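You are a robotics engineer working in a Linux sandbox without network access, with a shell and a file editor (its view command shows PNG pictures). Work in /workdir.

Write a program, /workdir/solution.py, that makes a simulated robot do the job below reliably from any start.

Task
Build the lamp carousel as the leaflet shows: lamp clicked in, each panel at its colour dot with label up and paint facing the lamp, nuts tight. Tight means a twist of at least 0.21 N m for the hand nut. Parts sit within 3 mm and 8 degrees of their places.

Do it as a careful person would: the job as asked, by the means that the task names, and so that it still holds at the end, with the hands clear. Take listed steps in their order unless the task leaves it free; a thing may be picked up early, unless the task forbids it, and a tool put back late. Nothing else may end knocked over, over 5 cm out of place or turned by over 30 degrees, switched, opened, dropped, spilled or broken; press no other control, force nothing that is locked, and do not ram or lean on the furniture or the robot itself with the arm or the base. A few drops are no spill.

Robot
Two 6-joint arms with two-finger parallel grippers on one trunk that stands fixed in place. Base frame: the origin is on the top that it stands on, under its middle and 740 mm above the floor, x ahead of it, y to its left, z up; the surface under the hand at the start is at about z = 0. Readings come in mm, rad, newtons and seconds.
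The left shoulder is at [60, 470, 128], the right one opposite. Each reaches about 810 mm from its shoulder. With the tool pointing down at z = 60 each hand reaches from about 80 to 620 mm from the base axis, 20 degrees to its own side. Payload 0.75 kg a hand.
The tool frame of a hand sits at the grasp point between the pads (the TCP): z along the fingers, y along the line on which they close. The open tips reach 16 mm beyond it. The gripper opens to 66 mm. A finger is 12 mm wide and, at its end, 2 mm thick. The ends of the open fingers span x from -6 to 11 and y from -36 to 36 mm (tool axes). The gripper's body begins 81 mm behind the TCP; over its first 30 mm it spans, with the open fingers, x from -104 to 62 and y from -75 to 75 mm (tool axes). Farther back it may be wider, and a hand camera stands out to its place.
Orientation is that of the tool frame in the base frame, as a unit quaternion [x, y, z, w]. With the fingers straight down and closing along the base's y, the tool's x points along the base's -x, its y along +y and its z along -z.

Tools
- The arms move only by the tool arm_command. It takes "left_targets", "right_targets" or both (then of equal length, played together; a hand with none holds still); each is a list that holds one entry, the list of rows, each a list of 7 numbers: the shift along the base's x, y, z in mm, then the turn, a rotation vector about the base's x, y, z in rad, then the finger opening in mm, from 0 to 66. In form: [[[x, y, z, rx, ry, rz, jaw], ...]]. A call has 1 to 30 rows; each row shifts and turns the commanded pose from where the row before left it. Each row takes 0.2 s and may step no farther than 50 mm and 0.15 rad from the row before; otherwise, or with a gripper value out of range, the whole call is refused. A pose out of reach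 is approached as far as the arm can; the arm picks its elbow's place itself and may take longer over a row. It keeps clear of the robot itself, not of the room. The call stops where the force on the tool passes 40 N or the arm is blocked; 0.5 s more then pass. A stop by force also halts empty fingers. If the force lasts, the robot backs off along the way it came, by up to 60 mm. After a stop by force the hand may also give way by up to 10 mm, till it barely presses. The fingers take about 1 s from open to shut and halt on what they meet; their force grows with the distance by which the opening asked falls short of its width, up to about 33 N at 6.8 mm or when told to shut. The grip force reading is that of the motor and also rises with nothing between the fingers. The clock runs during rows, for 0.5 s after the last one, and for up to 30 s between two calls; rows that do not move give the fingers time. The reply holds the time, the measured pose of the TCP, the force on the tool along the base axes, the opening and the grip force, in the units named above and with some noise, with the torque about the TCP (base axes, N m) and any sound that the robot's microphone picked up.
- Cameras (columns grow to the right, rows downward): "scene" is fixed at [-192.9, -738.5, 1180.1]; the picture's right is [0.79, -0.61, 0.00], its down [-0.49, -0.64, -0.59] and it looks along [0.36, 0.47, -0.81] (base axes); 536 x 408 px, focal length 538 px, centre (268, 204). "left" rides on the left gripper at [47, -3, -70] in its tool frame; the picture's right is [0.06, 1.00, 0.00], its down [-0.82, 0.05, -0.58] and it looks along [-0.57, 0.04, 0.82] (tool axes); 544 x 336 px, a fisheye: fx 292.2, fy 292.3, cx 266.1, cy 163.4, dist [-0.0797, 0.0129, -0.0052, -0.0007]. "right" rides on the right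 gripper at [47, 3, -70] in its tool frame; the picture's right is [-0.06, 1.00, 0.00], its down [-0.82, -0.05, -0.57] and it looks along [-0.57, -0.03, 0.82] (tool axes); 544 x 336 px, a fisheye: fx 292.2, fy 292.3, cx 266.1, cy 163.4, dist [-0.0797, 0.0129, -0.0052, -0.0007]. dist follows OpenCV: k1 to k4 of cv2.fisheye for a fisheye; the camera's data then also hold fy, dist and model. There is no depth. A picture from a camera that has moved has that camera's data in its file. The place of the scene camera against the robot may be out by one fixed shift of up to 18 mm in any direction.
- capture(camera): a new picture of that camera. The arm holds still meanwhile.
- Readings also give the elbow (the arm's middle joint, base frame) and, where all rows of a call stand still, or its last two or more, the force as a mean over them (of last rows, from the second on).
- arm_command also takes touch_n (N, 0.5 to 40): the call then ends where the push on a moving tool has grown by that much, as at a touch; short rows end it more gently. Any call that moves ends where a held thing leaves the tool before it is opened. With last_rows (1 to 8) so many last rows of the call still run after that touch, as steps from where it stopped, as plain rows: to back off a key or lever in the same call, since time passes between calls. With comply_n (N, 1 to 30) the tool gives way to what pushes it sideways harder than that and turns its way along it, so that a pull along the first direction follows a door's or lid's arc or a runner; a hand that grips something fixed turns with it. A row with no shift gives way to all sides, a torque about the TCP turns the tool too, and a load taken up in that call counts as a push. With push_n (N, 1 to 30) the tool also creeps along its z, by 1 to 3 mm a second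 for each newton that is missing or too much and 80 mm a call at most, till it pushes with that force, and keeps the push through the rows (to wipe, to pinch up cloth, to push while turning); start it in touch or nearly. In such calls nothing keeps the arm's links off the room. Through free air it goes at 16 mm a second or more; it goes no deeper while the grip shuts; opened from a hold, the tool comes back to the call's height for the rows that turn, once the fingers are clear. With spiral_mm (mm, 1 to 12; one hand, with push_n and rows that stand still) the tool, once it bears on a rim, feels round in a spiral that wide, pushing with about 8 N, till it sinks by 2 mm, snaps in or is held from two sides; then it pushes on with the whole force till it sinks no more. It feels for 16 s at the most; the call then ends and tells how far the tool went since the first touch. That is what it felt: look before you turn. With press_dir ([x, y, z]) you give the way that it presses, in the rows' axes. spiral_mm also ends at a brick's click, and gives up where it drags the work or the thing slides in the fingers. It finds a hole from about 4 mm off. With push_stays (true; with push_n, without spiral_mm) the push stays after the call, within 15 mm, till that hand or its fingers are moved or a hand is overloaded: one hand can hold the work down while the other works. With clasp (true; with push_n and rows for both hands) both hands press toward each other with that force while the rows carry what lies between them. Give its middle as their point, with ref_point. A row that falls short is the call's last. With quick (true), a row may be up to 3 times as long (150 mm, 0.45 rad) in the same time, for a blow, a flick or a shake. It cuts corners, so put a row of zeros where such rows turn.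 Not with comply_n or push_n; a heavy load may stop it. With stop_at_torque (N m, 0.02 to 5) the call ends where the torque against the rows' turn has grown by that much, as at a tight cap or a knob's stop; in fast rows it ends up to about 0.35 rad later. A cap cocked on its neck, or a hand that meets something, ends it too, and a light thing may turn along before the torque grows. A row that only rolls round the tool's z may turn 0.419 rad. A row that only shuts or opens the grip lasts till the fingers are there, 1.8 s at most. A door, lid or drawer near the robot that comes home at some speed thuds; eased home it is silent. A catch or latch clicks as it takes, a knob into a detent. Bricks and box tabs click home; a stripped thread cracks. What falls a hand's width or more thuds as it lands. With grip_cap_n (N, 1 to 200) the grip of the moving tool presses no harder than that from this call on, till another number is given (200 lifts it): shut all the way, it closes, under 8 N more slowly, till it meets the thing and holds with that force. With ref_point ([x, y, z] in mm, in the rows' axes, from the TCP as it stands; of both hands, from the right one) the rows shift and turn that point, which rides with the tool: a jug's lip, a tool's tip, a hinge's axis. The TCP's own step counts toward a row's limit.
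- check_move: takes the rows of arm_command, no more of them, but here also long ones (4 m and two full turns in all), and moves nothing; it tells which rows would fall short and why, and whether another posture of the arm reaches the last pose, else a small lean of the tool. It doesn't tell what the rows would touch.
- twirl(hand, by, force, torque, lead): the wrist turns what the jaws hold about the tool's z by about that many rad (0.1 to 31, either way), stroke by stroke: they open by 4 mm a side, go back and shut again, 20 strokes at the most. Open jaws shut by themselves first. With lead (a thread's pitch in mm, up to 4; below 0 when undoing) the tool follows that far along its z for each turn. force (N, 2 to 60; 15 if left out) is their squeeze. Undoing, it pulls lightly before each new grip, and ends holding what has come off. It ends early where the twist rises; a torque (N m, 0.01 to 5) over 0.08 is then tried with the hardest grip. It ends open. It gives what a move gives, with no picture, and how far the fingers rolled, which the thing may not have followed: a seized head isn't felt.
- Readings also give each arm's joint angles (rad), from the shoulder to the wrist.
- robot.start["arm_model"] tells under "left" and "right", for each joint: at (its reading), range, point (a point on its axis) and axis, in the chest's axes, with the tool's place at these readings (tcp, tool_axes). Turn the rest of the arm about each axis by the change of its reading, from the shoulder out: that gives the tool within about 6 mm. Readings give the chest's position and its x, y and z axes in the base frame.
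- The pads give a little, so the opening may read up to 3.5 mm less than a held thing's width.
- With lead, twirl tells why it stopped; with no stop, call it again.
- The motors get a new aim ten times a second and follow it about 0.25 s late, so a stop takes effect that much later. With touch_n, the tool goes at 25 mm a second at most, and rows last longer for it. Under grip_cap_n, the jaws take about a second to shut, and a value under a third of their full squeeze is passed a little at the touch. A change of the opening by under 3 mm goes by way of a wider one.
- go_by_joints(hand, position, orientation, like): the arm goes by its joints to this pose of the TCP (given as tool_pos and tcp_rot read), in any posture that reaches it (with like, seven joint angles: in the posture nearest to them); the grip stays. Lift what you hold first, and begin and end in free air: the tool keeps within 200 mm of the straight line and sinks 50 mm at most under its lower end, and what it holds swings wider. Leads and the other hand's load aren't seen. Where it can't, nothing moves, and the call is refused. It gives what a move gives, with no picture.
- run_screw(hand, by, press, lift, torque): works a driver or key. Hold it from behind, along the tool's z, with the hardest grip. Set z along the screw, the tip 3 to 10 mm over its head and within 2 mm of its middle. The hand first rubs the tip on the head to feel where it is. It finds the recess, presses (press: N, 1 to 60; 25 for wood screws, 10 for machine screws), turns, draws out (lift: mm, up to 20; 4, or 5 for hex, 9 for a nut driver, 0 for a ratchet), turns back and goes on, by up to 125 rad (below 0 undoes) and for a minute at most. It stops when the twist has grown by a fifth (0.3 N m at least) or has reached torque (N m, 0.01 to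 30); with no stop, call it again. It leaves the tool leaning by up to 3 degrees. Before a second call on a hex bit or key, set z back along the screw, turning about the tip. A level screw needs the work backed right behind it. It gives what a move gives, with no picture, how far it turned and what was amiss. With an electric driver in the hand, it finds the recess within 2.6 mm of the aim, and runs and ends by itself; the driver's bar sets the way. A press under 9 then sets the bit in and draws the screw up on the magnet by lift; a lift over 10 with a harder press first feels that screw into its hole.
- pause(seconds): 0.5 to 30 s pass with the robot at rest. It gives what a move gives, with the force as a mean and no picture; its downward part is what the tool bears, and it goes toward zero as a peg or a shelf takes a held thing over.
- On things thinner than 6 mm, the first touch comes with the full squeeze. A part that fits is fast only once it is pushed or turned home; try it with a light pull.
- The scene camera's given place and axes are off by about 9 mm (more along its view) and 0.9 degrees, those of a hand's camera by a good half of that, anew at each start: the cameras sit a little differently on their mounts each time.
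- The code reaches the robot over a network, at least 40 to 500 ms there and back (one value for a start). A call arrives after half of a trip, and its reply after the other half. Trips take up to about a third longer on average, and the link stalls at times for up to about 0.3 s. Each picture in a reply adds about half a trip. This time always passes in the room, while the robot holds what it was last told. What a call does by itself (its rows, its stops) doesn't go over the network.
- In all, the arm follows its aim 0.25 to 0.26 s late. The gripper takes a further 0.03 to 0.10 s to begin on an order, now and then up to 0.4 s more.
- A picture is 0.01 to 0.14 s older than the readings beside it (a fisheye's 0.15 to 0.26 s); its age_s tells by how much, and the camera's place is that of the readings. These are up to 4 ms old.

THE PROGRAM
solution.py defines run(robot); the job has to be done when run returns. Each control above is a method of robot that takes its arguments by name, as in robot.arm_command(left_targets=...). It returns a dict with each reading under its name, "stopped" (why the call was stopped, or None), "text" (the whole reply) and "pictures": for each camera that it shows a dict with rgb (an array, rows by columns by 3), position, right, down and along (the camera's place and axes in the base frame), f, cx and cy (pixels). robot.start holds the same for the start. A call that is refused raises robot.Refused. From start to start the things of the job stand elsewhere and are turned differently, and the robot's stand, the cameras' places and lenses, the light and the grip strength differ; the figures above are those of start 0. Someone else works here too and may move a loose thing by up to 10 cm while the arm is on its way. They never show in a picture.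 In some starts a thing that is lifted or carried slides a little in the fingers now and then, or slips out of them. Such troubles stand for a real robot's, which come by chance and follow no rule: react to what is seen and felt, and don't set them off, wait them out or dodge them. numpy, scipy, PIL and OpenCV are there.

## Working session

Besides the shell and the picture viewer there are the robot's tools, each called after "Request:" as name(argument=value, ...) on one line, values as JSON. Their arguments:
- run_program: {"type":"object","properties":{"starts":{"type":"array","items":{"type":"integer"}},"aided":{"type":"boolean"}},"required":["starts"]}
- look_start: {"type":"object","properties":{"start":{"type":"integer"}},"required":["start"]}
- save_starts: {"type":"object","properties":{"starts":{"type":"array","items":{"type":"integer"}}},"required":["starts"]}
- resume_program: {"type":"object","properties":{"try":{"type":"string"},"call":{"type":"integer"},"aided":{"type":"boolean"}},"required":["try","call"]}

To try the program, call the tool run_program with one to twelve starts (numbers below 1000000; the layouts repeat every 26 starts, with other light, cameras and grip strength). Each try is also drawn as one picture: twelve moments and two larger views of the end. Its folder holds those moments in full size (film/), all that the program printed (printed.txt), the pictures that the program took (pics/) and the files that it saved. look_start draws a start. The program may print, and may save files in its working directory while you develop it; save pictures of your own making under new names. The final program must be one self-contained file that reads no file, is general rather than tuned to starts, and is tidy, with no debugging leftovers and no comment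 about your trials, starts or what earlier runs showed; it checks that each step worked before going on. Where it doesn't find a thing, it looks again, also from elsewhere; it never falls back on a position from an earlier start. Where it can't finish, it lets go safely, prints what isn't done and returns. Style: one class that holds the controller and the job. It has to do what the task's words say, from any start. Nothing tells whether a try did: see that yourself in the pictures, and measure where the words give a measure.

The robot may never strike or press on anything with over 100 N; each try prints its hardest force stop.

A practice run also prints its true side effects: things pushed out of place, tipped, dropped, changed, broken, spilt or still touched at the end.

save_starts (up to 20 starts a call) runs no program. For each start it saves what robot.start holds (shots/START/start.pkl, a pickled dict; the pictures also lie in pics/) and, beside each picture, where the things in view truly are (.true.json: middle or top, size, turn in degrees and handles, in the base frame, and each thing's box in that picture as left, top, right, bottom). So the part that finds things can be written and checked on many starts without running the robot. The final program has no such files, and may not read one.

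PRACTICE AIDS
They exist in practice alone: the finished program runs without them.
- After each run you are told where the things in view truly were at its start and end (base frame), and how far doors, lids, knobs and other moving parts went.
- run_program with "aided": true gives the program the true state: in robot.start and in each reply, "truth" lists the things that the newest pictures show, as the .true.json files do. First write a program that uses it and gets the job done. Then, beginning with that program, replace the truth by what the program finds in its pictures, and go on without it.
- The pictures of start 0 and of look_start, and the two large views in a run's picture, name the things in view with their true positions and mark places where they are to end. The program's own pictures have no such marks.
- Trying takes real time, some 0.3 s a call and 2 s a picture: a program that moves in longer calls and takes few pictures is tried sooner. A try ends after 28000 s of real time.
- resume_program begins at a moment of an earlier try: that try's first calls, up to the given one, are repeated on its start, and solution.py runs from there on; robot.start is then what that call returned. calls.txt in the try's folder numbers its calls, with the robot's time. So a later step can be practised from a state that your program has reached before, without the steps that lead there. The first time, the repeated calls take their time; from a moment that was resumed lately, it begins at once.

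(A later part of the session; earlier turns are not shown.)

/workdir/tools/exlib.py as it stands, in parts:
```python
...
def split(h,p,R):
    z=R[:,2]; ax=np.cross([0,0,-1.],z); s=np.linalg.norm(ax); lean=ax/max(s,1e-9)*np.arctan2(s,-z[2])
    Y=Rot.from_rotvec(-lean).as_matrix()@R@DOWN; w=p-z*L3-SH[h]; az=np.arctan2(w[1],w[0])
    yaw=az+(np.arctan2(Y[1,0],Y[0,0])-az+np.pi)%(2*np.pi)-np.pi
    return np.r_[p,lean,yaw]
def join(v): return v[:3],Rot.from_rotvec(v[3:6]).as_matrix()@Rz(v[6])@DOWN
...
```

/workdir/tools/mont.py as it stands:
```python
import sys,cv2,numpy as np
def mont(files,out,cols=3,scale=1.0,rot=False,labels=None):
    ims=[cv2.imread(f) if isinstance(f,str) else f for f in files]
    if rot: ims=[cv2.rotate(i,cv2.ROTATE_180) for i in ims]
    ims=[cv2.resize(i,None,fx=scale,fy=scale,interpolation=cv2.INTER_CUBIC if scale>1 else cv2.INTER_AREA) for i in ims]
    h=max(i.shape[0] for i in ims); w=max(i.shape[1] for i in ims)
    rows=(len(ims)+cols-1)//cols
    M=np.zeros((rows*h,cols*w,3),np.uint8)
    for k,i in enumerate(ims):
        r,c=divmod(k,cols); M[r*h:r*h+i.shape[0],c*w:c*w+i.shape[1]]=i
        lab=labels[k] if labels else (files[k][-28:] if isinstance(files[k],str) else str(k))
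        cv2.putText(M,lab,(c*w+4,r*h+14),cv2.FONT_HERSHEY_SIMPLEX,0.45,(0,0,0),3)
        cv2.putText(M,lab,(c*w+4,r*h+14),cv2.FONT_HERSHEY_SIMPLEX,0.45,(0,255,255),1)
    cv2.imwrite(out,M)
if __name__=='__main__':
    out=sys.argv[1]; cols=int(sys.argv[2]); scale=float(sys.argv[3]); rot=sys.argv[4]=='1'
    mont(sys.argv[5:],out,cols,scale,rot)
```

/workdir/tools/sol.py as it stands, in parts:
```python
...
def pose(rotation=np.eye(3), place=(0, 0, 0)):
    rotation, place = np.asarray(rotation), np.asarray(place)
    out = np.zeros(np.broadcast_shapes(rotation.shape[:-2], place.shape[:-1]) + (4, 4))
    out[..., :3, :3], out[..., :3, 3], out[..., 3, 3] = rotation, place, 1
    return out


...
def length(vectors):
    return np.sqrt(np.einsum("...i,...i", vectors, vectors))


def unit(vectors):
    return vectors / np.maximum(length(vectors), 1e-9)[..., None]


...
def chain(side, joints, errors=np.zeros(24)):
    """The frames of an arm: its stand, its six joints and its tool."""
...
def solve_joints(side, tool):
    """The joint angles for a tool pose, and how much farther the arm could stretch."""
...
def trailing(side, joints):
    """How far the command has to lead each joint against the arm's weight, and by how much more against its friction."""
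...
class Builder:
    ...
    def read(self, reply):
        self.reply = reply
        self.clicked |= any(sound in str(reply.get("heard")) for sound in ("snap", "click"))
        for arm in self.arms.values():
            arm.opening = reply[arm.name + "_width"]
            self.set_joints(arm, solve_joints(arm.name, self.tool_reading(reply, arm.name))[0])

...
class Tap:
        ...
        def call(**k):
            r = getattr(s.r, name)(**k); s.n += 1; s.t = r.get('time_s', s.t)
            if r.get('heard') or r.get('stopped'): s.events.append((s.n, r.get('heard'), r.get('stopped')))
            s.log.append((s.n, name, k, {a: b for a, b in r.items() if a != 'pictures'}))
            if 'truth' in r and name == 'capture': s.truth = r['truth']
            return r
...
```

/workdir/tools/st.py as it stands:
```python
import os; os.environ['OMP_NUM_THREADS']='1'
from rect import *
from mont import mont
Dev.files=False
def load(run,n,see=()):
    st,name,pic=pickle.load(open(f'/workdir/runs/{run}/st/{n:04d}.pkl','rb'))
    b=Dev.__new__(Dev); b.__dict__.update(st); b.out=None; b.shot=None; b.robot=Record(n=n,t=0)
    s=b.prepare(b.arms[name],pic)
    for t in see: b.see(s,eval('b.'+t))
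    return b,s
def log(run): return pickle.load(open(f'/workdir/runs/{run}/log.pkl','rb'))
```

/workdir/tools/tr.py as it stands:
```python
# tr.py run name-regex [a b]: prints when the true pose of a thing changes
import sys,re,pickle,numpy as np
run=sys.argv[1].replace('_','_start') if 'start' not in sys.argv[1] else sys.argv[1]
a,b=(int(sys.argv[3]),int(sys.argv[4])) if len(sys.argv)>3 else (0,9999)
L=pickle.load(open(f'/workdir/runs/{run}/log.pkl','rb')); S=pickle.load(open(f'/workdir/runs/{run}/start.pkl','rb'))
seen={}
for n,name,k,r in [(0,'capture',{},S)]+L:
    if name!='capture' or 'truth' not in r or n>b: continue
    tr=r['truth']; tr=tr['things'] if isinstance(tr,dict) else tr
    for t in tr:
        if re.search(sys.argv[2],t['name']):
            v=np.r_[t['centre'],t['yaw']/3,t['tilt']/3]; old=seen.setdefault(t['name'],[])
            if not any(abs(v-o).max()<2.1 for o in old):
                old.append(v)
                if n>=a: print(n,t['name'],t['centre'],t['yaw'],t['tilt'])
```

```bash
cd /workdir; cat > tmp/fr4.py <<'E'
import sys,glob,re; sys.path.insert(0,'/workdir/tools')
from st import *
DATA={}
def test(run,side,fr_=lambda w:w,row=lambda R:R,call=lambda R:R):
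    if (run,side) not in DATA: DATA[run,side]=(log(run),{f[0]:f for f in pickle.load(open(f'runs/{run}/fr.pkl','rb')) if f[1]==side})
    L,F=DATA[run,side]; C=None; out=[]; ok=False
    for n,name,k,r in L:
        if name=='go_by_joints' and k['hand']==side: C=pose(Rotation.from_quat(k['orientation']).as_matrix(),k['position']); ok=True
        if name=='arm_command' and side+'_targets' in k and C is not None:
            if r['stopped']: ok=False
            R=np.array(k[side+'_targets'][0]); P=[]
            T=R[:,:3].round(1); W=Rotation.from_rotvec(fr_(R[:,3:6])).as_matrix()
            for t,w in zip(T,W): C=pose(row(w@C[:3,:3]),C[:3,3]+t); P.append(C)
            C=pose(call(C[:3,:3]),C[:3,3])
            f=F.get(n)
            if ok and f and f[5] and len(P)>7:
                aims=solve_joints(side,np.array(P))[0]; sag,fr=trailing(side,aims); j=f[2]
                for rest,w in zip(aims-sag,fr): j=np.clip(j,rest-w,rest+w)
                A,B=chain(side,j)[-1],chain(side,f[4])[-1]; out.append(np.r_[n,B[:3,3]-A[:3,3],1e3*Rotation.from_matrix(B[:3,:3]@A[:3,:3].T).as_rotvec()])
    return np.array(out)
q=lambda d:lambda R:Rotation.from_quat(Rotation.from_matrix(R).as_quat().round(d)).as_matrix()
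def mag(d):
    def f(w):
        a=length(w)[:,None]; return unit(w)*np.radians(np.degrees(a).round(d))
    return f
H={'none':{},'deg1':dict(fr_=lambda w:np.radians(np.degrees(w).round(1))),'deg2':dict(fr_=lambda w:np.radians(np.degrees(w).round(2))),'deg3':dict(fr_=lambda w:np.radians(np.degrees(w).round(3))),
 'r5':dict(fr_=lambda w:w.round(5)),'q3call':dict(call=q(3)),'q4call':dict(call=q(4)),'q4row':dict(row=q(4)),'q3row':dict(row=q(3)),'q5row':dict(row=q(5)),'mag1':dict(fr_=mag(1)),'mag2':dict(fr_=mag(2)),
 'dq4':dict(fr_=lambda w:Rotation.from_quat(Rotation.from_rotvec(w).as_quat().round(4)).as_rotvec()),
 'eul':dict(fr_=lambda w:Rotation.from_euler('xyz',w).as_rotvec()),
 }
if __name__=='__main__':
  for h,a in H.items():
    s=''
    for run,side in (('57','left'),('57','right'),('54','right'),('56','left'),('58','left'),('61','left'),('62','left'),('60','right')):
        o=test('021_start'+run,side,**a); s+=f' | {np.sqrt((o[:,1:4]**2).sum(1).mean()):.1f} {np.sqrt((o[:,4:]**2).sum(1).mean()):4.1f}'
    print(f'{h:8}',s)
  for run,side in (('54','right'),('58','left'),('61','left')): print(test('021_start'+run,side)[::4].round().astype(int)[:,[0,4,5,6]].T)
E
python3 tmp/fr4.py
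```

```text
none      | 1.5  5.7 | 1.6  6.5 | 3.7 22.4 | 2.1 13.9 | 1.6 18.5 | 1.5 13.4 | 1.3  4.8 | 1.3  5.3
deg1      | 1.6 29.0 | 1.6 29.1 | 3.5 33.6 | 1.9 92.8 | 1.6 53.9 | 1.7 185.4 | 1.3 24.2 | 1.3 44.9
deg2      | 1.5  4.7 | 1.6  5.6 | 3.7 21.2 | 2.0  6.5 | 1.5  5.7 | 1.6  5.6 | 1.3  4.5 | 1.3  4.7
deg3      | 1.5  6.0 | 1.6  6.5 | 3.7 22.3 | 2.1 14.4 | 1.6 17.7 | 1.5 12.4 | 1.3  4.8 | 1.3  5.3
r5        | 1.5  5.9 | 1.6  6.5 | 3.7 22.3 | 2.1 13.9 | 1.6 18.5 | 1.5 13.5 | 1.3  4.9 | 1.3  5.3
q3call    | 1.5  7.6 | 1.6  6.5 | 3.7 25.4 | 2.1 18.3 | 1.5 15.8 | 1.5 20.4 | 1.3  8.2 | 1.3  7.3
q4call    | 1.5  5.7 | 1.6  6.3 | 3.7 22.1 | 2.1 13.3 | 1.6 18.2 | 1.6 13.6 | 1.3  5.0 | 1.3  5.4
q4row     | 1.5  5.9 | 1.6  7.3 | 3.7 21.2 | 2.1 14.0 | 1.6 20.5 | 1.6 13.9 | 1.3  5.0 | 1.3  6.0
q3row     | 1.5 30.5 | 1.7 15.8 | 3.7 37.6 | 2.1 64.5 | 1.6 18.7 | 1.6 43.2 | 1.3 21.8 | 1.6 44.5
q5row     | 1.5  5.7 | 1.6  6.6 | 3.7 22.4 | 2.1 13.9 | 1.6 18.7 | 1.5 13.2 | 1.3  4.8 | 1.3  5.2
mag1      | 1.5 44.9 | 1.6 22.6 | 3.7 20.8 | 2.1 32.2 | 1.6 45.8 | 1.6 46.7 | 1.3 53.3 | 1.3 10.4
mag2      | 1.5  8.0 | 1.6  6.3 | 3.7 21.8 | 2.1 18.5 | 1.6 27.2 | 1.6  8.8 | 1.3  5.3 | 1.3  6.3
dq4       | 1.5  9.4 | 1.6  6.2 | 3.7 23.7 | 2.1 25.1 | 1.6 17.5 | 1.6 18.5 | 1.3  5.9 | 1.3  8.3
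eul       | 1.7 97.9 | 2.3 233.7 | 3.6 98.3 | 3.7 334.9 | 2.6 216.5 | 2.1 214.3 | 1.3 94.5 | 1.9 134.7
[[  4  20  58 141 205 287 331 399 468 535 568 605 635 665 673 703 733 763]
 [  1  -3  -2  -2   1   5  -6  -2   4  -1  -1   0  -1   3   0  -3  -1   0]
 [  2  -1  -1   0   0  -2   0  -3   1  -6  -5  -2   1   1  -3   1  -2  -1]
 [ -5  -3  -1  -1   5  -3   0   2   7   1   5  11  19  23  31  37  45  56]]
[[   2   11   70  106  139  194  252  343  424  468  522  600  857  970 1165 1181 1229 1345 1518 1526 1603 1708 1726 1897 1915 1949 2108 2138 2155 2163 2179]
 [  -1    2    3   -1   -4   -1    2    1   -5   -2   -4    0    8    2    5   -8   -4    9   -8   -7  -12   -1    6   -6   12   14   -6   -1   -9   -7    2]
 [   1   -3    0    0    5   -7    2    2    1    1   -4    0    9   -4   14    5    3  -11    7   -4  -10   -2  -16   -1  -19   -6    0    0    2   -2   10]
 [   1    0    4   -1    0   -1   -4    6   -1   -4    0    6   10   14    9    6    5  -18  -18  -28  -15  -27  -15  -19  -12  -22  -20  -28  -27  -26  -27]]
[[   2   11   38   64  131  162  223  235  274  319  374  416  538  586  641  863  879 1106 1267 1440 1459 1612 1639 1657 1674 1682 1699 1716 1725 1742 1759]
 [  -2   -2    3    2    0    0   -5    2    2    0    0    4    0    3    6    1   -2    1   -7    0  -14   -7   -2    0    3   -8    4    3   -8   -1    0]
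 [   1   -2    2    0    0    0   -5    0   -4   -4   -1    7   -9   -2   -5   -3   -3   -2   15   -4    6   14  -10   -3   -3   -3   -5   -3   -5   -5   -4]
 [   5    0   -3    2    4    3   -3   -1   -2    3   -7   -1   -4    5    4   -6    0    2   15   23   10   18   18   16   21   17   14   19   15   16   24]]
```

```bash
cd /workdir; grep -E "nut" runs/021_start60/dev.txt | head -60 | cut -c1-150 | grep -E "spot|confirm|\[6[23]" | head -30; python3 tools/tr.py 021_60 'nut' ; python3 tools/tr.py 021_62 'ring' 690 800;  python3 tools/tr.py 021_68 'purple|ring' 370 800; python3 tools/mont.py tmp/m.png 3 0.5 0 runs/021_start60/ov/0631.jpg runs/021_start62/ov/07{06,12,25}.jpg runs/021_start68/ov/03{90,96}.jpg 2>&1 | tail -1; ls runs/021_start62/ov | awk '$1>"0700" && $1<"0730"' | tr '\n' ' '; ls runs/021_start68/ov | awk '$1>"0380" && $1<"0420"' | tr '\n' ' '
```

```text
[22 50s cpu20] spot nut 0.94 [ 190. -206.    0.] 0
[22 50s cpu20] confirm nut Y...YY.Y
[22 50s cpu21] spot nut 0.93 [ 182. -358.    0.] 0
[22 50s cpu21] confirm nut ..Y.YY..
[22 50s cpu22] spot nut 0.92 [ 130. -198.    0.] 0
[22 50s cpu22] confirm nut Y..YYY.Y
[404 735s cpu111] confirm nut .....Y..
[404 735s cpu111] confirm nut .....Y.Y
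[404 735s cpu112] confirm nut .Y...Y..
[627 1074s cpu158] === nut right merit 0.175 lean 0 relay
[631 1088s cpu158]   r sees nut n60 sh0.34 sur0.7 [ 0.7 -0.4 -0.1] [-0.  -0.   0.1] sg [1.  1.  0.7] [0.2 0.2 0.7]
[631 1088s cpu159]   r sees nut n60 sh0.36 sur8.3 [ 0.3  0.2 -0.1] [-0.  -0.  -8.5] sg [1.  1.  0.7] [0.2 0.2 0.7]
0 hand nut [126.0, -199.0, 8.0] -13.0 0
700 top ring [433.0, 285.0, 28.0] -90.0 2
706 top ring [414.0, 250.0, 14.0] -92.0 6
384 purple exposure panel [271.0, 353.0, 96.0] -90.0 3
390 purple exposure panel [373.0, 307.0, 22.0] -48.0 90
0700.jpg 0706.jpg 0708.jpg 0710.jpg 0712.jpg 0715.jpg 0717.jpg 0719.jpg 0721.jpg 0725.jpg 0727.jpg 0729.jpg 0384.jpg 0390.jpg 0392.jpg 0394.jpg 0396.jpg 0399.jpg 0401.jpg 0403.jpg 0405.jpg 0408.jpg 0410.jpg 0412.jpg 0414.jpg 0417.jpg 0419.jpg 
```

```bash
cd /workdir; python3 tools/mont.py tmp/m.png 3 0.5 0 runs/021_start60/ov/0631.jpg runs/021_start62/ov/07{06,12,25}.jpg runs/021_start68/ov/03{90,96}.jpg
```

```text
(no output)
```

View /workdir/tmp/m.png

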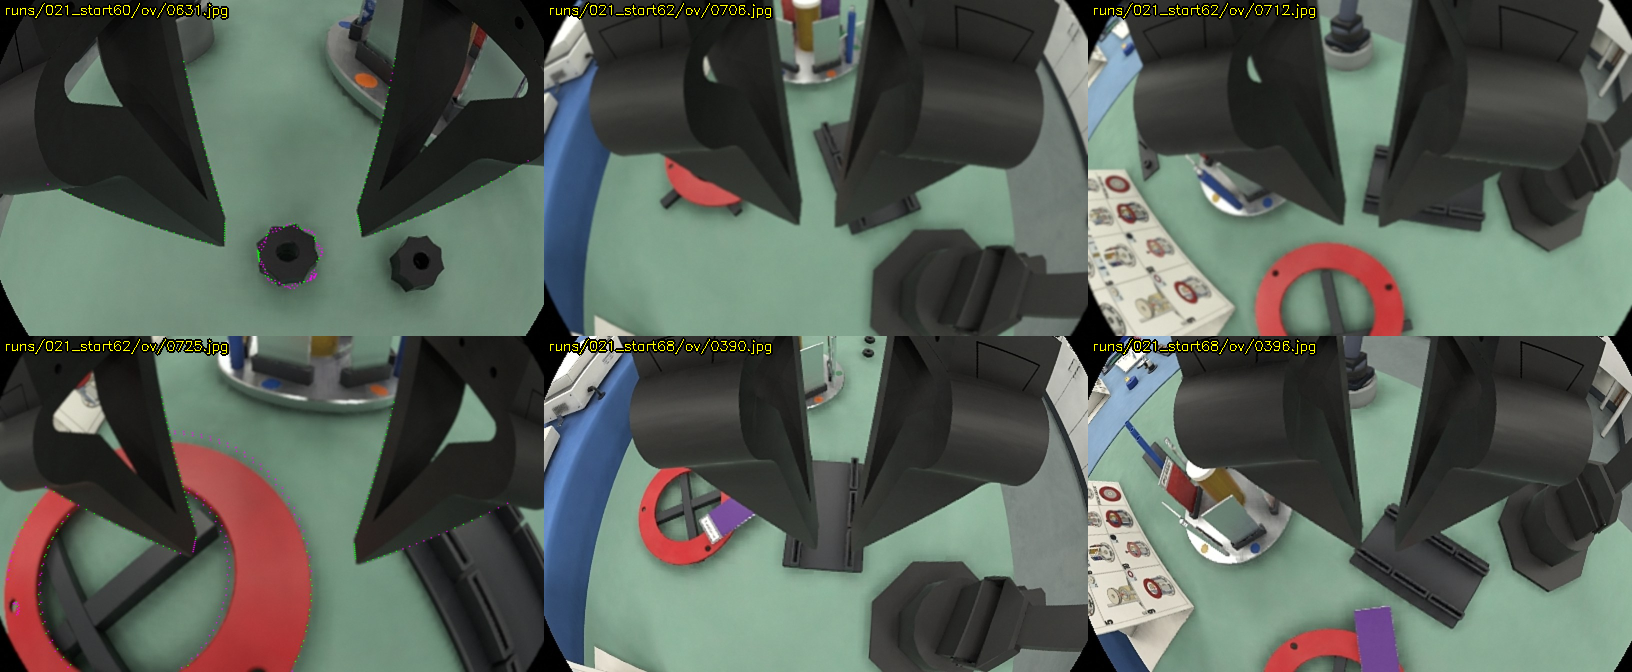

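```bash
cd /workdir; python3 - <<'E'
import re,glob,collections
D=collections.defaultdict(list)
for run in sorted(glob.glob('runs/021_*')):
    L=open(run+'/dev.txt').read().split('\n')
    for i,l in enumerate(L):
        m=re.search(r'\] left (\[[^\]]*\]) \[(.*)\]',l)
        if not m: continue
        name=re.search(r'TRUE (.*?) \[',L[i+1]).group(1); n=int(l[1:].split()[0]); v=m.group(1); k=v.count(',')+1
        sh=[(int(x[1:].split()[0]),re.search(r' n(\d+) sh(\S+)',x).groups()) for x in L[max(0,i-12):i] if f'sees {name}' in x and int(x[1:].split()[0])>n-k]
        best={}
        for a,(c,s) in sh: best[a]=(int(c),max(float(s),best.get(a,(0,0))[1]))
        D[name.split()[-1] if 'panel' in name else name].append(''.join(c for c in v if c in 'TFN')+':'+'/'.join(f'{c}@{s:.2f}'.replace('0.','.') for c,s in best.values()))
for k,v in D.items(): print(k,' '.join(v),'\n')
E
```

```text
lamp T:99@.68 T:97@.76 T:99@.97 T:15@.75 T:88@.63 T:88@.87 T:101@.78 T:99@.62 T:101@.86 T:97@.86 

narrow tube T:43@.91 T:69@.75 T:69@.79 T:46@.80 T:67@.68 T:40@.88 T:62@.73 T:63@.82 T:68@.81 T:69@.86 

wide tube T:74@.87 T:89@.94 T:44@.95 T:98@.94 T:65@.76 T:88@.94 T:56@.73 T:82@.94 T:98@.94 T:88@.80 

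lid T:72@1.00 T:74@.97 T:71@.89 T:66@.98 T:74@.93 T:73@1.00 T:74@.98 T:74@1.00 T:74@.99 T:73@.81 

panel T:101@.93 T:71@.79 T:100@.78 T:54@.96 T:43@.85 T:55@.71 T:74@.84 T:81@.86 T:49@.86 T:85@.93 T:65@.88 T:101@.93 T:60@.72 T:40@.88 T:85@.94 T:116@.63 T:116@.79 NT:58@.92 T:24@.62 T:65@.73 T:39@.92 T:101@.89 T:44@.83 NF:111@.32 T:85@.93 T:100@.89 T:116@.82 T:85@.86 T:69@.91 T:85@.95 T:21@.83 T:18@1.00 T:20@1.00 T:72@.70 T:85@.89 T:72@.87 T:87@.86 T:100@.86 T:100@.86 T:56@.79 NT:61@.65 T:38@.56 T:85@.85 T:70@.63 T:85@.89 NT:116@.73 NT:46@.86 T:70@.65 T:25@.72 T:85@.94 T:56@.91 T:100@.62 NT:30@.91 T:75@.81 FT:59@.36/32@.45 T:68@.93 T:101@.80 T:50@.84 T:116@.80 T:101@.85 T:116@.64 T:116@.70 T:67@.95 T:80@.83 T:100@.74 T:17@1.00 T:66@.81 T:23@.96 

spacer T:47@.99 T:58@.96 T:46@1.00 T:74@.90 T:74@.98 T:64@.97 T:50@.98 T:41@1.00 T:60@1.00 T:45@.96 T:20@1.00 T:24@1.00 T:60@.98 T:58@1.00 T:48@1.00 T:28@.92 T:31@.97 T:67@.99 T:74@1.00 T:70@.91 T:68@1.00 NT:73@.99 T:56@.98 T:74@1.00 

ring T:106@.99 T:117@.96 T:74@.98 T:107@.98 T:95@.99 T:105@.97 

nut T:60@.96 T:60@.96 T:60@.96 T:60@.92 T:60@.94 
```

```bash
cd /workdir; wc -c src/*; cat src/a_geom.py src/b_vision.py
```

```text
 10408 src/a_geom.py
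 11547 src/b_vision.py
 11291 src/c_parts.py
 21864 src/d_core.py
 19220 src/e_hands.py
 14032 src/f_survey.py
  8105 src/g_job.py
  6991 src/x_dev.py
103458 total
"""Builds the lamp carousel with both arms, guided by the two hand cameras.

Every thing, each hand and each camera has a pose in one tree, and one Kalman filter holds the errors of all of them
together with the errors of the arms. Pictures correct the filter by matching the edges of known shapes. Lengths are
in mm, angles in rad, and a pose is a 4 x 4 matrix.
"""
from contextlib import suppress
from functools import lru_cache
from itertools import product
from types import SimpleNamespace as Record

import cv2
import numpy as np
from scipy.optimize import linear_sum_assignment
from scipy.spatial.transform import Rotation

X, Y, Z = np.eye(3)
DEG = np.pi / 180


# ---------------------------------------------------------------- poses

def pose(rotation=np.eye(3), place=(0, 0, 0)):
    rotation, place = np.asarray(rotation), np.asarray(place)
    out = np.zeros(np.broadcast_shapes(rotation.shape[:-2], place.shape[:-1]) + (4, 4))
    out[..., :3, :3], out[..., :3, 3], out[..., 3, 3] = rotation, place, 1
    return out


def shift(*place):
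    return pose(place=np.stack(np.broadcast_arrays(*place), -1))


def spin(axis, angle):
    out = np.zeros(np.shape(angle) + (4, 4)) + np.eye(4)
    i, j = (axis + 1) % 3, (axis + 2) % 3
    out[..., i, i] = out[..., j, j] = np.cos(angle)
    out[..., j, i], out[..., i, j] = np.sin(angle), -np.sin(angle)
    return out


def inverse(frame):
    back = np.swapaxes(frame[..., :3, :3], -1, -2)
    return pose(back, -(back @ frame[..., :3, 3:])[..., 0])


def apply(frame, points):
    return np.asarray(points) @ np.swapaxes(frame[..., :3, :3], -1, -2) + (
        frame[..., None, :3, 3] if np.ndim(points) > 1 else frame[..., :3, 3])


def from_twist(twist):
    return pose(Rotation.from_rotvec(twist[3:]).as_matrix(), twist[:3])


def to_twist(frame):
    return np.r_[frame[:3, 3], Rotation.from_matrix(frame[:3, :3]).as_rotvec()]


def adjoint(frame):
    """Carries a twist from the axes of a frame to those of its parent."""
    turn = frame[:3, :3]
    return np.block([[turn, np.cross(frame[:3, 3], turn.T).T], [np.zeros((3, 3)), turn]])


def spread(*sigmas):
    return np.diag(np.square(sigmas))


def length(vectors):
    return np.sqrt(np.einsum("...i,...i", vectors, vectors))


def unit(vectors):
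    return vectors / np.maximum(length(vectors), 1e-9)[..., None]


def heading(vector):
    return np.arctan2(vector[..., 1], vector[..., 0])


def wrapped(angle, period=2 * np.pi):
    return (angle + period / 2) % period - period / 2


def tilt(frame):
    return np.arccos(np.clip(frame[2, 2], -1, 1))


def pointing(yaw, lean):
    """A tool that points down, leaning out towards yaw, with its camera on the side that it leans from."""
    return spin(2, yaw) @ spin(1, np.pi - lean)


# ---------------------------------------------------------------- the arms

SHOULDER = {"left": np.array([60, 470, 128.]), "right": np.array([60, -470, 128.])}
UPPER_ARM, FOREARM, WRIST_TO_TOOL = np.array([59.55, 0, 300]), np.array([0, 0, 300.]), 199.7
JOINT_AXES = (2, 1, 1, 2, 1, 2)
JOINT_LOW = np.array([-2.9, -1.75, 0.3, -2.95, 0.3, -2.95])
JOINT_HIGH = np.array([2.9, 1.17, 2.95, 2.95, 2.13, 2.95])
# The errors of an arm: its stand, joint zeros, two links, and a rest that changes with the posture.
STAND, ZEROS, LINK2, LINK3, DRIFT = slice(0, 6), slice(6, 12), slice(12, 15), slice(15, 18), slice(18, 24)
ARM_SIGMA = np.repeat([3.2, 0.004, 0.005, 0.031, 2.0, 1.0, 0.7, 0.003], 3)
MOUNT_SIGMA = (3, 3, 5.5, 0.006, 0.006, 0.006)
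MASSES = {3: 0.88, 4: 0.96, 7: 0.5}
SOFTNESS = np.array([0, 24, 24, 84, 54, 0]) * 1e-6
FRICTION = np.array([4.9, 4.0, 4.4, 0.9, 1.2, 4.8]) * 1e-3
LOAD_FRICTION = np.array([0, 11, 7.6, 32, 11, 0]) * 1e-6


def chain(side, joints, errors=np.zeros(24)):
    """The frames of an arm: its stand, its six joints and its tool."""
    angles = joints + errors[ZEROS]
    links = {2: UPPER_ARM + errors[LINK2], 3: FOREARM + errors[LINK3]}
    frames = [pose(place=SHOULDER[side]) @ from_twist(errors[STAND])]
    for k, axis in enumerate(JOINT_AXES):
        joint = spin(axis, angles[..., k])
        joint[..., :3, 3] = links.get(k, 0)
        frames.append(frames[-1] @ joint)
    return frames + [frames[-1] @ (shift(0, 0, WRIST_TO_TOOL) @ from_twist(errors[DRIFT]))]


def joint_twists(frames):
    return np.array([np.r_[np.cross(f[:3, 3], f[:3, a]), f[:3, a]] for f, a in zip(frames[1:], JOINT_AXES)]).T


def solve_joints(side, tool):
    """The joint angles for a tool pose, and how much farther the arm could stretch."""
    wrist = tool[..., :3, 3] - WRIST_TO_TOOL * tool[..., :3, 2] - SHOULDER[side]
    upper, fore, knee = length(UPPER_ARM), length(FOREARM), np.arctan2(UPPER_ARM[0], UPPER_ARM[2])
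    span, swing = length(wrist), heading(wrist)
    bend = np.arccos(np.clip((span ** 2 - upper ** 2 - fore ** 2) / (2 * upper * fore), -1, 1))
    lift = np.arctan2(length(wrist[..., :2]), wrist[..., 2]) - np.arctan2(fore * np.sin(bend), upper + fore * np.cos(bend))
    rest = spin(1, -lift - bend) @ spin(2, -swing) @ tool
    joints = (swing, lift - knee, bend + knee, heading(rest[..., :3, 2]), np.arccos(np.clip(rest[..., 2, 2], -1, 1)),
              np.arctan2(rest[..., 2, 1], -rest[..., 2, 0]))
    return np.stack(joints, -1), upper + fore - span


def within_reach(side, tool):
    """A tool pose, drawn back to the shoulder if the arm would have to stretch fully for it."""
    outward = unit(tool[:3, 3] - WRIST_TO_TOOL * tool[:3, 2] - SHOULDER[side])
    return pose(place=outward * min(0, solve_joints(side, tool)[1] - 2)) @ tool


def trailing(side, joints):
    """How far the command has to lead each joint against the arm's weight, and by how much more against its friction."""
    frames, load = chain(side, joints), np.zeros(np.shape(joints))
    for k, axis in enumerate(JOINT_AXES):
        for link, mass in MASSES.items():
            lever = frames[link][..., :3, 3] - frames[k + 1][..., :3, 3]
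            load[..., k] += (link > k + 1) * mass * (np.cross(lever, Z) * frames[k + 1][..., :3, axis]).sum(-1)
    return SOFTNESS * load, FRICTION + LOAD_FRICTION * abs(load)


# ---------------------------------------------------------------- solids

def box(x, y, z):
    """A box between the given limits along each axis."""
    limits = np.array([x, y, z], float)
    return Record(frame=pose(place=limits.mean(1)), half=abs(np.diff(limits)[:, 0]) / 2, round=False)


def drum(radius, bottom, top):
    return Record(frame=shift(0, 0, (bottom + top) / 2), half=np.array([radius, radius, (top - bottom) / 2]), round=True)


def placed(frame, solids):
    return [Record(frame=frame @ solid.frame, half=solid.half, round=solid.round) for solid in solids]


def copies(frames, solid):
    return [placed(frame, [solid])[0] for frame in frames]


def distance_to(solid, points):
    near = abs((points - solid.frame[:3, 3]) @ solid.frame[:3, :3])
    if solid.round:
        near[:, 0], near[:, 1] = np.hypot(near[:, 0], near[:, 1]), -1e3
    near -= solid.half
    return length(np.maximum(near, 0)) + np.minimum(near.max(1), 0)


def clearance(centres, radii, solids, enough=30):
    """For each set of balls, the least gap to the solids and to the table."""
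    points = centres.reshape(-1, 3)
    reach = np.broadcast_to(radii, centres.shape[:-1]).ravel()
    gaps = np.minimum(points[:, 2] - reach, enough)
    low, high = (points - (reach + enough)[:, None]).T.copy(), (points + (reach + enough)[:, None]).T.copy()
    for solid in solids:
        middle, size = solid.frame[:3, 3], abs(solid.frame[:3, :3]) @ solid.half
        near = np.flatnonzero(low[2] < middle[2] + size[2])
        for k in (1, 0):
            near = near[(low[k, near] < middle[k] + size[k]) & (high[k, near] > middle[k] - size[k])]
        gaps[near] = np.minimum(gaps[near], distance_to(solid, points[near]) - reach[near])
    return gaps.reshape(centres.shape[:-1]).min(-1)


def hidden(eye, points, solids, grow=0.0):
    """Which of the points lie behind a solid, seen from the eye."""
    out, sight = np.zeros(len(points), bool), (points - eye).T
    end = 1 - (0.8 + 2 * max(grow, 0)) / length(sight.T)
    for solid in solids:
        start, rays = (eye - solid.frame[:3, 3]) @ solid.frame[:3, :3], solid.frame[:3, :3].T @ sight + 1e-9
        half = solid.half + grow
        middle, depth = -start[:, None] / rays, abs(half[:, None] / rays)
        enter, leave = (middle - depth).max(0), (middle + depth).min(0)
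        if solid.round:
            a, b = rays[0] ** 2 + rays[1] ** 2, start[:2] @ rays[:2]
            root = np.sqrt(np.maximum(b * b - a * (start[:2] @ start[:2] - half[0] ** 2), 0))
            enter, leave = np.maximum(enter, (-b - root) / a), np.minimum(leave, (-b + root) / a)
        out |= (enter < leave) & (leave > 0) & (enter < end)
    return out


def balls(solids, largest=18):
    """Rows of x, y, z and radius that fill the solids."""
    out = []
    for solid in solids:
        radius = min(solid.half.min(), solid.half[0] if solid.round and solid.half[0] < solid.half[2] else largest)
        room = solid.half - radius
        steps = [np.linspace(-r, r, 1 + int(np.ceil(2 * r / max(radius, 9)))) for r in room]
        points = np.array(list(product(*steps)))
        if solid.round:
            points[:, :2] *= np.minimum(1, room[0] / np.maximum(length(points[:, :2]), 1e-9))[:, None]
        out.append(np.c_[apply(solid.frame, points), np.full(len(points), radius)])
    return np.vstack(out)


def hand_solids(opening):
    """The body of a gripper, in its tool frame."""
    wide = opening / 2 + 45
    return [box((-36, 34), (-wide, wide), (-84, -43)), box((-35, 35), (-80, 80), (-113, -79)),
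            box((30, 66), (-22, 22), (-100, -60)), box((-117, -30), (-40, 40), (-157, -80)), drum(42, -245, -105)]


def finger_solids(opening):
    return [box((-2 - 0.37 * up, 8 + 0.25 * up), (side * opening / 2, side * (opening / 2 + 2 + 0.44 * up)), (16 - up, 31 - up))
            for side in (-1, 1) for up in (15, 30, 45, 60)]


def finger_balls(opening):
    """Points on the outside of the two wedge-shaped fingers."""
    out = []
    for side, up in product((-1, 1), (0, 5, 10, 16, 23, 31, 40, 50)):
        xs = np.linspace(-2 - 0.37 * up, 8 + 0.25 * up, 3 + up // 14)
        ys = np.linspace(0.1 * up, 2 + 0.44 * up, 2 + up // 20)
        out += [(x, side * (opening / 2 + y), 16 - up, 0) for x, y in product(xs, ys)]
    return np.array(out)


# ---------------------------------------------------------------- pictures

# A cue is a mix of red, green and blue that is higher on a thing than beside it. An edge names two, and either may show.
CUES = {"light": lambda r, g, b: (r + g + b) / 3, "dark": lambda r, g, b: -(r + g + b) / 3, "warm": lambda r, g, b: 0.7 * (r - b),
        "blue": lambda r, g, b: b - (r + g) / 2, "red": lambda r, g, b: 0.7 * (r - g), "not mat": lambda r, g, b: r - 2 * g + b,
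        "glassy": lambda r, g, b: -6 * np.hypot(r - g + 25, b - g - 22), "vivid": lambda *rgb: np.ptp(rgb, 0),
        "dull": lambda *rgb: -np.ptp(rgb, 0)}
EITHER = ("light", "dark")
# A tint is a colour against the mat's, in logarithms: lightness, red against green, blue against green.
MAT, GREY = np.array([136., 168., 146.]), np.array([0.18, 0.11])
TINTS = {"mat": ((-0.5, 0.15), (-0.05, 0.06), (-0.04, 0.03)), "black": ((-3, -0.45), (0.08, 0.25), (0.02, 0.18)),
         "white": ((-0.05, 1), (0.14, 0.3), (0, 0.16)), "glassy": ((-0.35, -0.08), (-0.08, 0.06), (0.07, 0.16)),
         "amber": ((-0.9, -0.2), (0.15, 0.6), (-0.9, -0.22)), "blue": ((-1.1, -0.35), (-0.4, -0.1), (0.45, 0.8)),
         "red": ((-0.6, 0), (0.8, 1.5), (0, 0.25))}
HUES = {"yellow": -78, "blue": 117, "orange": -44, "green": -147, "purple": 60, "red": -4}


def edge_points(points, along, outward, cue):
    """Rows of a point, the way of its edge, the way off the thing, and two cues."""
    cues = [list(CUES).index(name) for name in ((cue, cue) if isinstance(cue, str) else cue)]
    return np.hstack([np.broadcast_to(part, (len(points), np.shape(part)[-1])) for part in (points, along, outward, cues)])


def line(start, end, outward, cue, count, trim=0.06):
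    start, way = np.array(start, float), np.subtract(end, start)
    return edge_points(start + np.linspace(trim, 1 - trim, count)[:, None] * way, unit(way), np.array(outward), cue)


def rim(radius, height, cue, count, centre=(0, 0)):
    """A level circle with the thing inside it, or with a negative radius the edge of a hole."""
    outward = spin(2, np.arange(count) * 2 * np.pi / count)[:, :3, 0]
    return edge_points(np.r_[centre, height] + radius * outward, np.cross(Z, outward), outward, cue)


def facing(edges, eye):
    """Which of the edges have their outward side turned to the eye."""
    return ((eye - edges[:, :3]) * edges[:, 6:9]).sum(1) > 0


def flanks(eye, radius, bottom, top, cue, count):
    """The two sides of an upright cylinder's outline."""
    if length(eye[:2]) < 1.05 * radius:
        return np.zeros((0, 11))
    turn = np.arccos(radius / length(eye[:2]))
    ways = [spin(2, heading(eye) + side * turn)[:3, 0] for side in (-1, 1)]
    return np.vstack([line(radius * way + bottom * Z, radius * way + top * Z, way, cue, count) for way in ways])


def end_arc(eye, radius, height, up, cue, count):
    """The part of a cylinder's top (up = 1) or bottom (up = -1) rim that belongs to its outline."""
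    edges = rim(radius, height, cue, count)
    edges = edges[facing(edges, eye) != (up * (eye[2] - height) > 0)]
    edges[:, 6:9] += up * Z
    return edges


def drum_outline(eye, radius, bottom, top, cue, around, along):
    return np.vstack([flanks(eye, radius, bottom, top, cue, along), end_arc(eye, radius, top, 1, cue, around),
                      end_arc(eye, radius, bottom, -1, cue, around)])


def box_outline(eye, solid, cue, spacing, creases=False):
    local, axes, out = apply(inverse(solid.frame), eye), np.eye(3), []
    for k, a, b in product(range(3), (-1, 1), (-1, 1)):
        i, j = (k + 1) % 3, (k + 2) % 3
        if 0 < int(a * local[i] > solid.half[i]) + (b * local[j] > solid.half[j]) < 2 + creases:
            outward, along = a * axes[i] + b * axes[j], axes[k] * solid.half[k]
            middle, count = outward * solid.half, int(2 * solid.half[k] / spacing) + 2
            out.append(line(middle - along, middle + along, outward, cue, count, 0.6 / count))
    return moved(solid.frame, np.vstack(out + [np.zeros((0, 11))]))


def moved(frame, edges):
    turn = frame[:3, :3].T
    return np.hstack([apply(frame, edges[:, :3]), edges[:, 3:6] @ turn, edges[:, 6:9] @ turn, edges[:, 9:]])


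def project(lens, points):
    """Pixels of points that are given in a fisheye camera's frame."""
    aside = np.maximum(np.hypot(points[..., 0], points[..., 1]), 1e-9)
    angle = np.arctan2(aside, points[..., 2])
    scale = angle * np.polyval([*lens["dist"][::-1], 1], np.minimum(angle, 1.3) ** 2) / aside
    return points[..., :2] * scale[..., None] * (lens["f"], lens["fy"]) + (lens["cx"], lens["cy"])


def mat_colour(rgb, otherwise):
    red, green, blue = rgb.transpose(2, 0, 1).astype(float)
    mat = rgb[(green > 1.12 * red) & (green < 1.45 * red) & (green > 1.02 * blue) & (green < 1.35 * blue) & (green > 80)]
    return np.median(mat, 0) if len(mat) > 4000 else otherwise


def tints_of(rgb):
    red, green, blue = (np.log((rgb[..., k] / float(MAT[k]) + 0.08) / 1.08) for k in range(3))
    return np.array([(red + green + blue) / 3, red - green, blue - green])


def likeness(tints, name):
    return np.exp(-sum(((tint - np.clip(tint, *limits)) / soft) ** 2 for tint, limits, soft in zip(tints, TINTS[name], (0.1, 0.04, 0.03))))


def develop(picture, mat):
    """A picture, balanced on the mat's colour, and the part of it that is of use."""
    rgb = cv2.GaussianBlur((picture["rgb"] * MAT / mat).astype(np.float32), (0, 0), 0.6)
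    rows, columns = np.indices(rgb.shape[:2])
    free = np.hypot(columns - picture["cx"], rows - picture["cy"]) < 278
    free[:3] = free[-3:] = free[:, :3] = free[:, -3:] = False
    return Record(lens=picture, rgb=rgb, free=free)


def sample(image, pixels):
    return cv2.remap(image, pixels.astype(np.float32), None, cv2.INTER_LINEAR, borderMode=cv2.BORDER_REPLICATE)


def gradient(plane, blur):
    soft = cv2.GaussianBlur(plane, (0, 0), blur) * (blur / 50)
    return np.dstack([cv2.Sobel(soft, -1, 1, 0), cv2.Sobel(soft, -1, 0, 1)]).view(np.complex64)[..., 0]


def in_view(shot, pixels):
    column, row = (np.clip(pixels[..., k] + 0.5, 0, size - 1).astype(int) for k, size in enumerate(shot.free.shape[::-1]))
    return shot.free[row, column]


def edge_geometry(shot, edges, frame):
    """The pixels of edge points, their outward normals there, and how the pixels move with a twist of the thing."""
    points = apply(frame, edges[:, :3])
    pixels = project(shot.lens, points)
    slope = np.stack([(project(shot.lens, points + 0.05 * axis) - pixels) / 0.05 for axis in frame[:3, :3].T], -1)
    along = unit((slope @ edges[:, 3:6, None])[..., 0])
    normals = along[:, ::-1] * (1, -1)
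    normals *= np.where(((slope @ edges[:, 6:9, None])[..., 0] * normals).sum(1) < 0, -1, 1)[:, None]
    return pixels, normals, np.concatenate([slope, np.cross(edges[:, None, :3], slope)], 2)


def edge_offsets(shot, edges, pixels, normals, reach):
    """How far along its normal the best edge lies from each point, and how strong it is."""
    steps = np.arange(-reach - 1, reach + 1.1, 0.5)
    spots = pixels[:, None] + steps[:, None] * normals[:, None]
    colours = sum(sample(shot.rgb, spots + aside * normals[:, None, ::-1] * (1, -1)) for aside in (-1, 0, 1)) / 3
    profiles, each = np.array([cue(*cv2.split(colours)) for cue in CUES.values()]), np.arange(len(edges))
    profiles = profiles[edges[:, 9:].T.astype(int), each]
    fall, steps = (profiles[..., :-2] - profiles[..., 2:]).max(0), steps[1:-1]
    peaks = (fall[:, 1:-1] >= fall[:, 2:]) & (fall[:, 1:-1] > fall[:, :-2])
    worth = peaks * np.sqrt(np.maximum(fall[:, 1:-1], 0)) * np.exp(-0.5 * (steps[1:-1] / reach) ** 2)
    best = worth.argmax(1) + 1
    before, peak, after = (fall[each, best + k] for k in (-1, 0, 1))
    offsets = steps[best] + np.clip(0.25 * (before - after) / np.minimum(before - 2 * peak + after, -1e-6), -0.5, 0.5)
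    return offsets, np.clip((peak - 2.5) / 5, 0, 1) * (worth.max(1) > 0)


def rough_matches(shot, edges, frame, prior, rng):
    """A few likely twists of a thing, found by trying many that the prior allows."""
    edges = edges[np.unique(np.linspace(0, len(edges) - 1, 130).astype(int))]
    pixels, normals, slope = edge_geometry(shot, edges, frame)
    root = np.linalg.cholesky(prior)
    slope = (slope @ root).reshape(-1, 6)
    metric = slope.T @ slope / len(edges)
    scatter = np.sqrt(np.trace(metric))
    if scatter < 1:
        return [np.zeros(6)]
    height, width = shot.free.shape
    used, cues = np.unique(edges[:, 9:].T.astype(int), return_inverse=True)
    planes = [list(CUES.values())[cue](*cv2.split(shot.rgb)) for cue in used]
    gradients = {blur: np.array([gradient(plane, blur) for plane in planes]) for blur in (2.2, 1.0)}
    inward = -(normals[:, 0] - 1j * normals[:, 1]).astype(np.complex64)
    tries = rng.normal(size=(int(np.clip(25 * scatter ** 2, 400, 5000)), 6)) * 1.3
    stages = ((2.2, 3.0), (2.2, 2.0), (2.2, 1.2), (1.0, 0.8), (1.0, 0.5), (1.0, 0))
    for blur, step in stages[0 if scatter > 4 else 2:]:
        column, row = (np.clip(pixels[:, k] + 0.5 + tries @ slope[k::2].T, 0, size - 1).astype(int) for k, size in enumerate((width, height)))
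        answer = np.maximum(*[(gradients[blur][cue, row, column] * inward).real for cue in cues.reshape(2, -1)])
        score = 60 * (answer / (1 + abs(answer)) * shot.free[row, column]).mean(1) - 0.5 * (tries ** 2).sum(1)
        tries, kept = tries[np.argsort(-score)], []
        while len(tries) and len(kept) < (12 if step > 1 else 4):
            kept.append(tries[0])
            apart = tries - tries[0]
            tries = tries[(apart @ metric * apart).sum(1) > max(step, 1.3) ** 2]
        if step:
            jitter = np.linalg.cholesky(np.linalg.inv(metric / step ** 2 + 3 * np.eye(6)))
            tries = np.vstack([kept, np.repeat(kept, 600 // len(kept), 0) + rng.normal(size=(600 // len(kept) * len(kept), 6)) @ jitter.T * 0.7])
    return [root @ twist for twist in kept[:3]]


def edge_news(slope, normals, weight, offsets):
    """What offsets of edge points tell about a twist. Blur and light shift whole outlines, which is allowed for."""
    angle = heading(normals)
    bias = np.c_[1.5 + 0 * angle, 0.25 * np.stack([wave(k * angle) for wave in (np.cos, np.sin) for k in (1, 2)], 1)]
    both = np.c_[(normals[:, None] @ slope)[:, 0], offsets, bias]
    sums = both.T @ (both * weight[:, None]) * min(1, 6 / np.sqrt(len(both))) / 0.35 ** 2
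    taken = np.linalg.solve(sums[7:, 7:] + np.eye(5), sums[7:, :7])
    sums = sums[:7, :7] - sums[:7, 7:] @ taken
    return sums[:6, :6], sums[:6, 6], both[:, :7] - bias @ taken


def fine_match(shot, edges, frame, prior, twist, reaches):
    """The twist that lays the edges best on the picture, what the picture says about it, and the share that fits."""
    belief = np.linalg.inv(prior)
    for reach in reaches:
        pixels, normals, slope = edge_geometry(shot, edges, frame @ from_twist(twist))
        offsets, strength = edge_offsets(shot, edges, pixels, normals, reach)
        strength, miss = strength * in_view(shot, pixels), offsets
        for _ in range(3):
            news, pull, rest = edge_news(slope, normals, strength / (1 + (miss / (0.4 * reach)) ** 2) ** 2, offsets)
            step = np.linalg.solve(news + belief, pull - belief @ twist)
            miss = rest @ np.r_[-step, 1]
        twist = twist + step
    fits, surprise = strength * np.exp(-(miss / 1.1) ** 4), twist @ belief @ twist
    return Record(twist=twist, news=news, fits=fits, share=fits.mean(), surprise=surprise, score=60 * fits.mean() - 0.5 * surprise)
```

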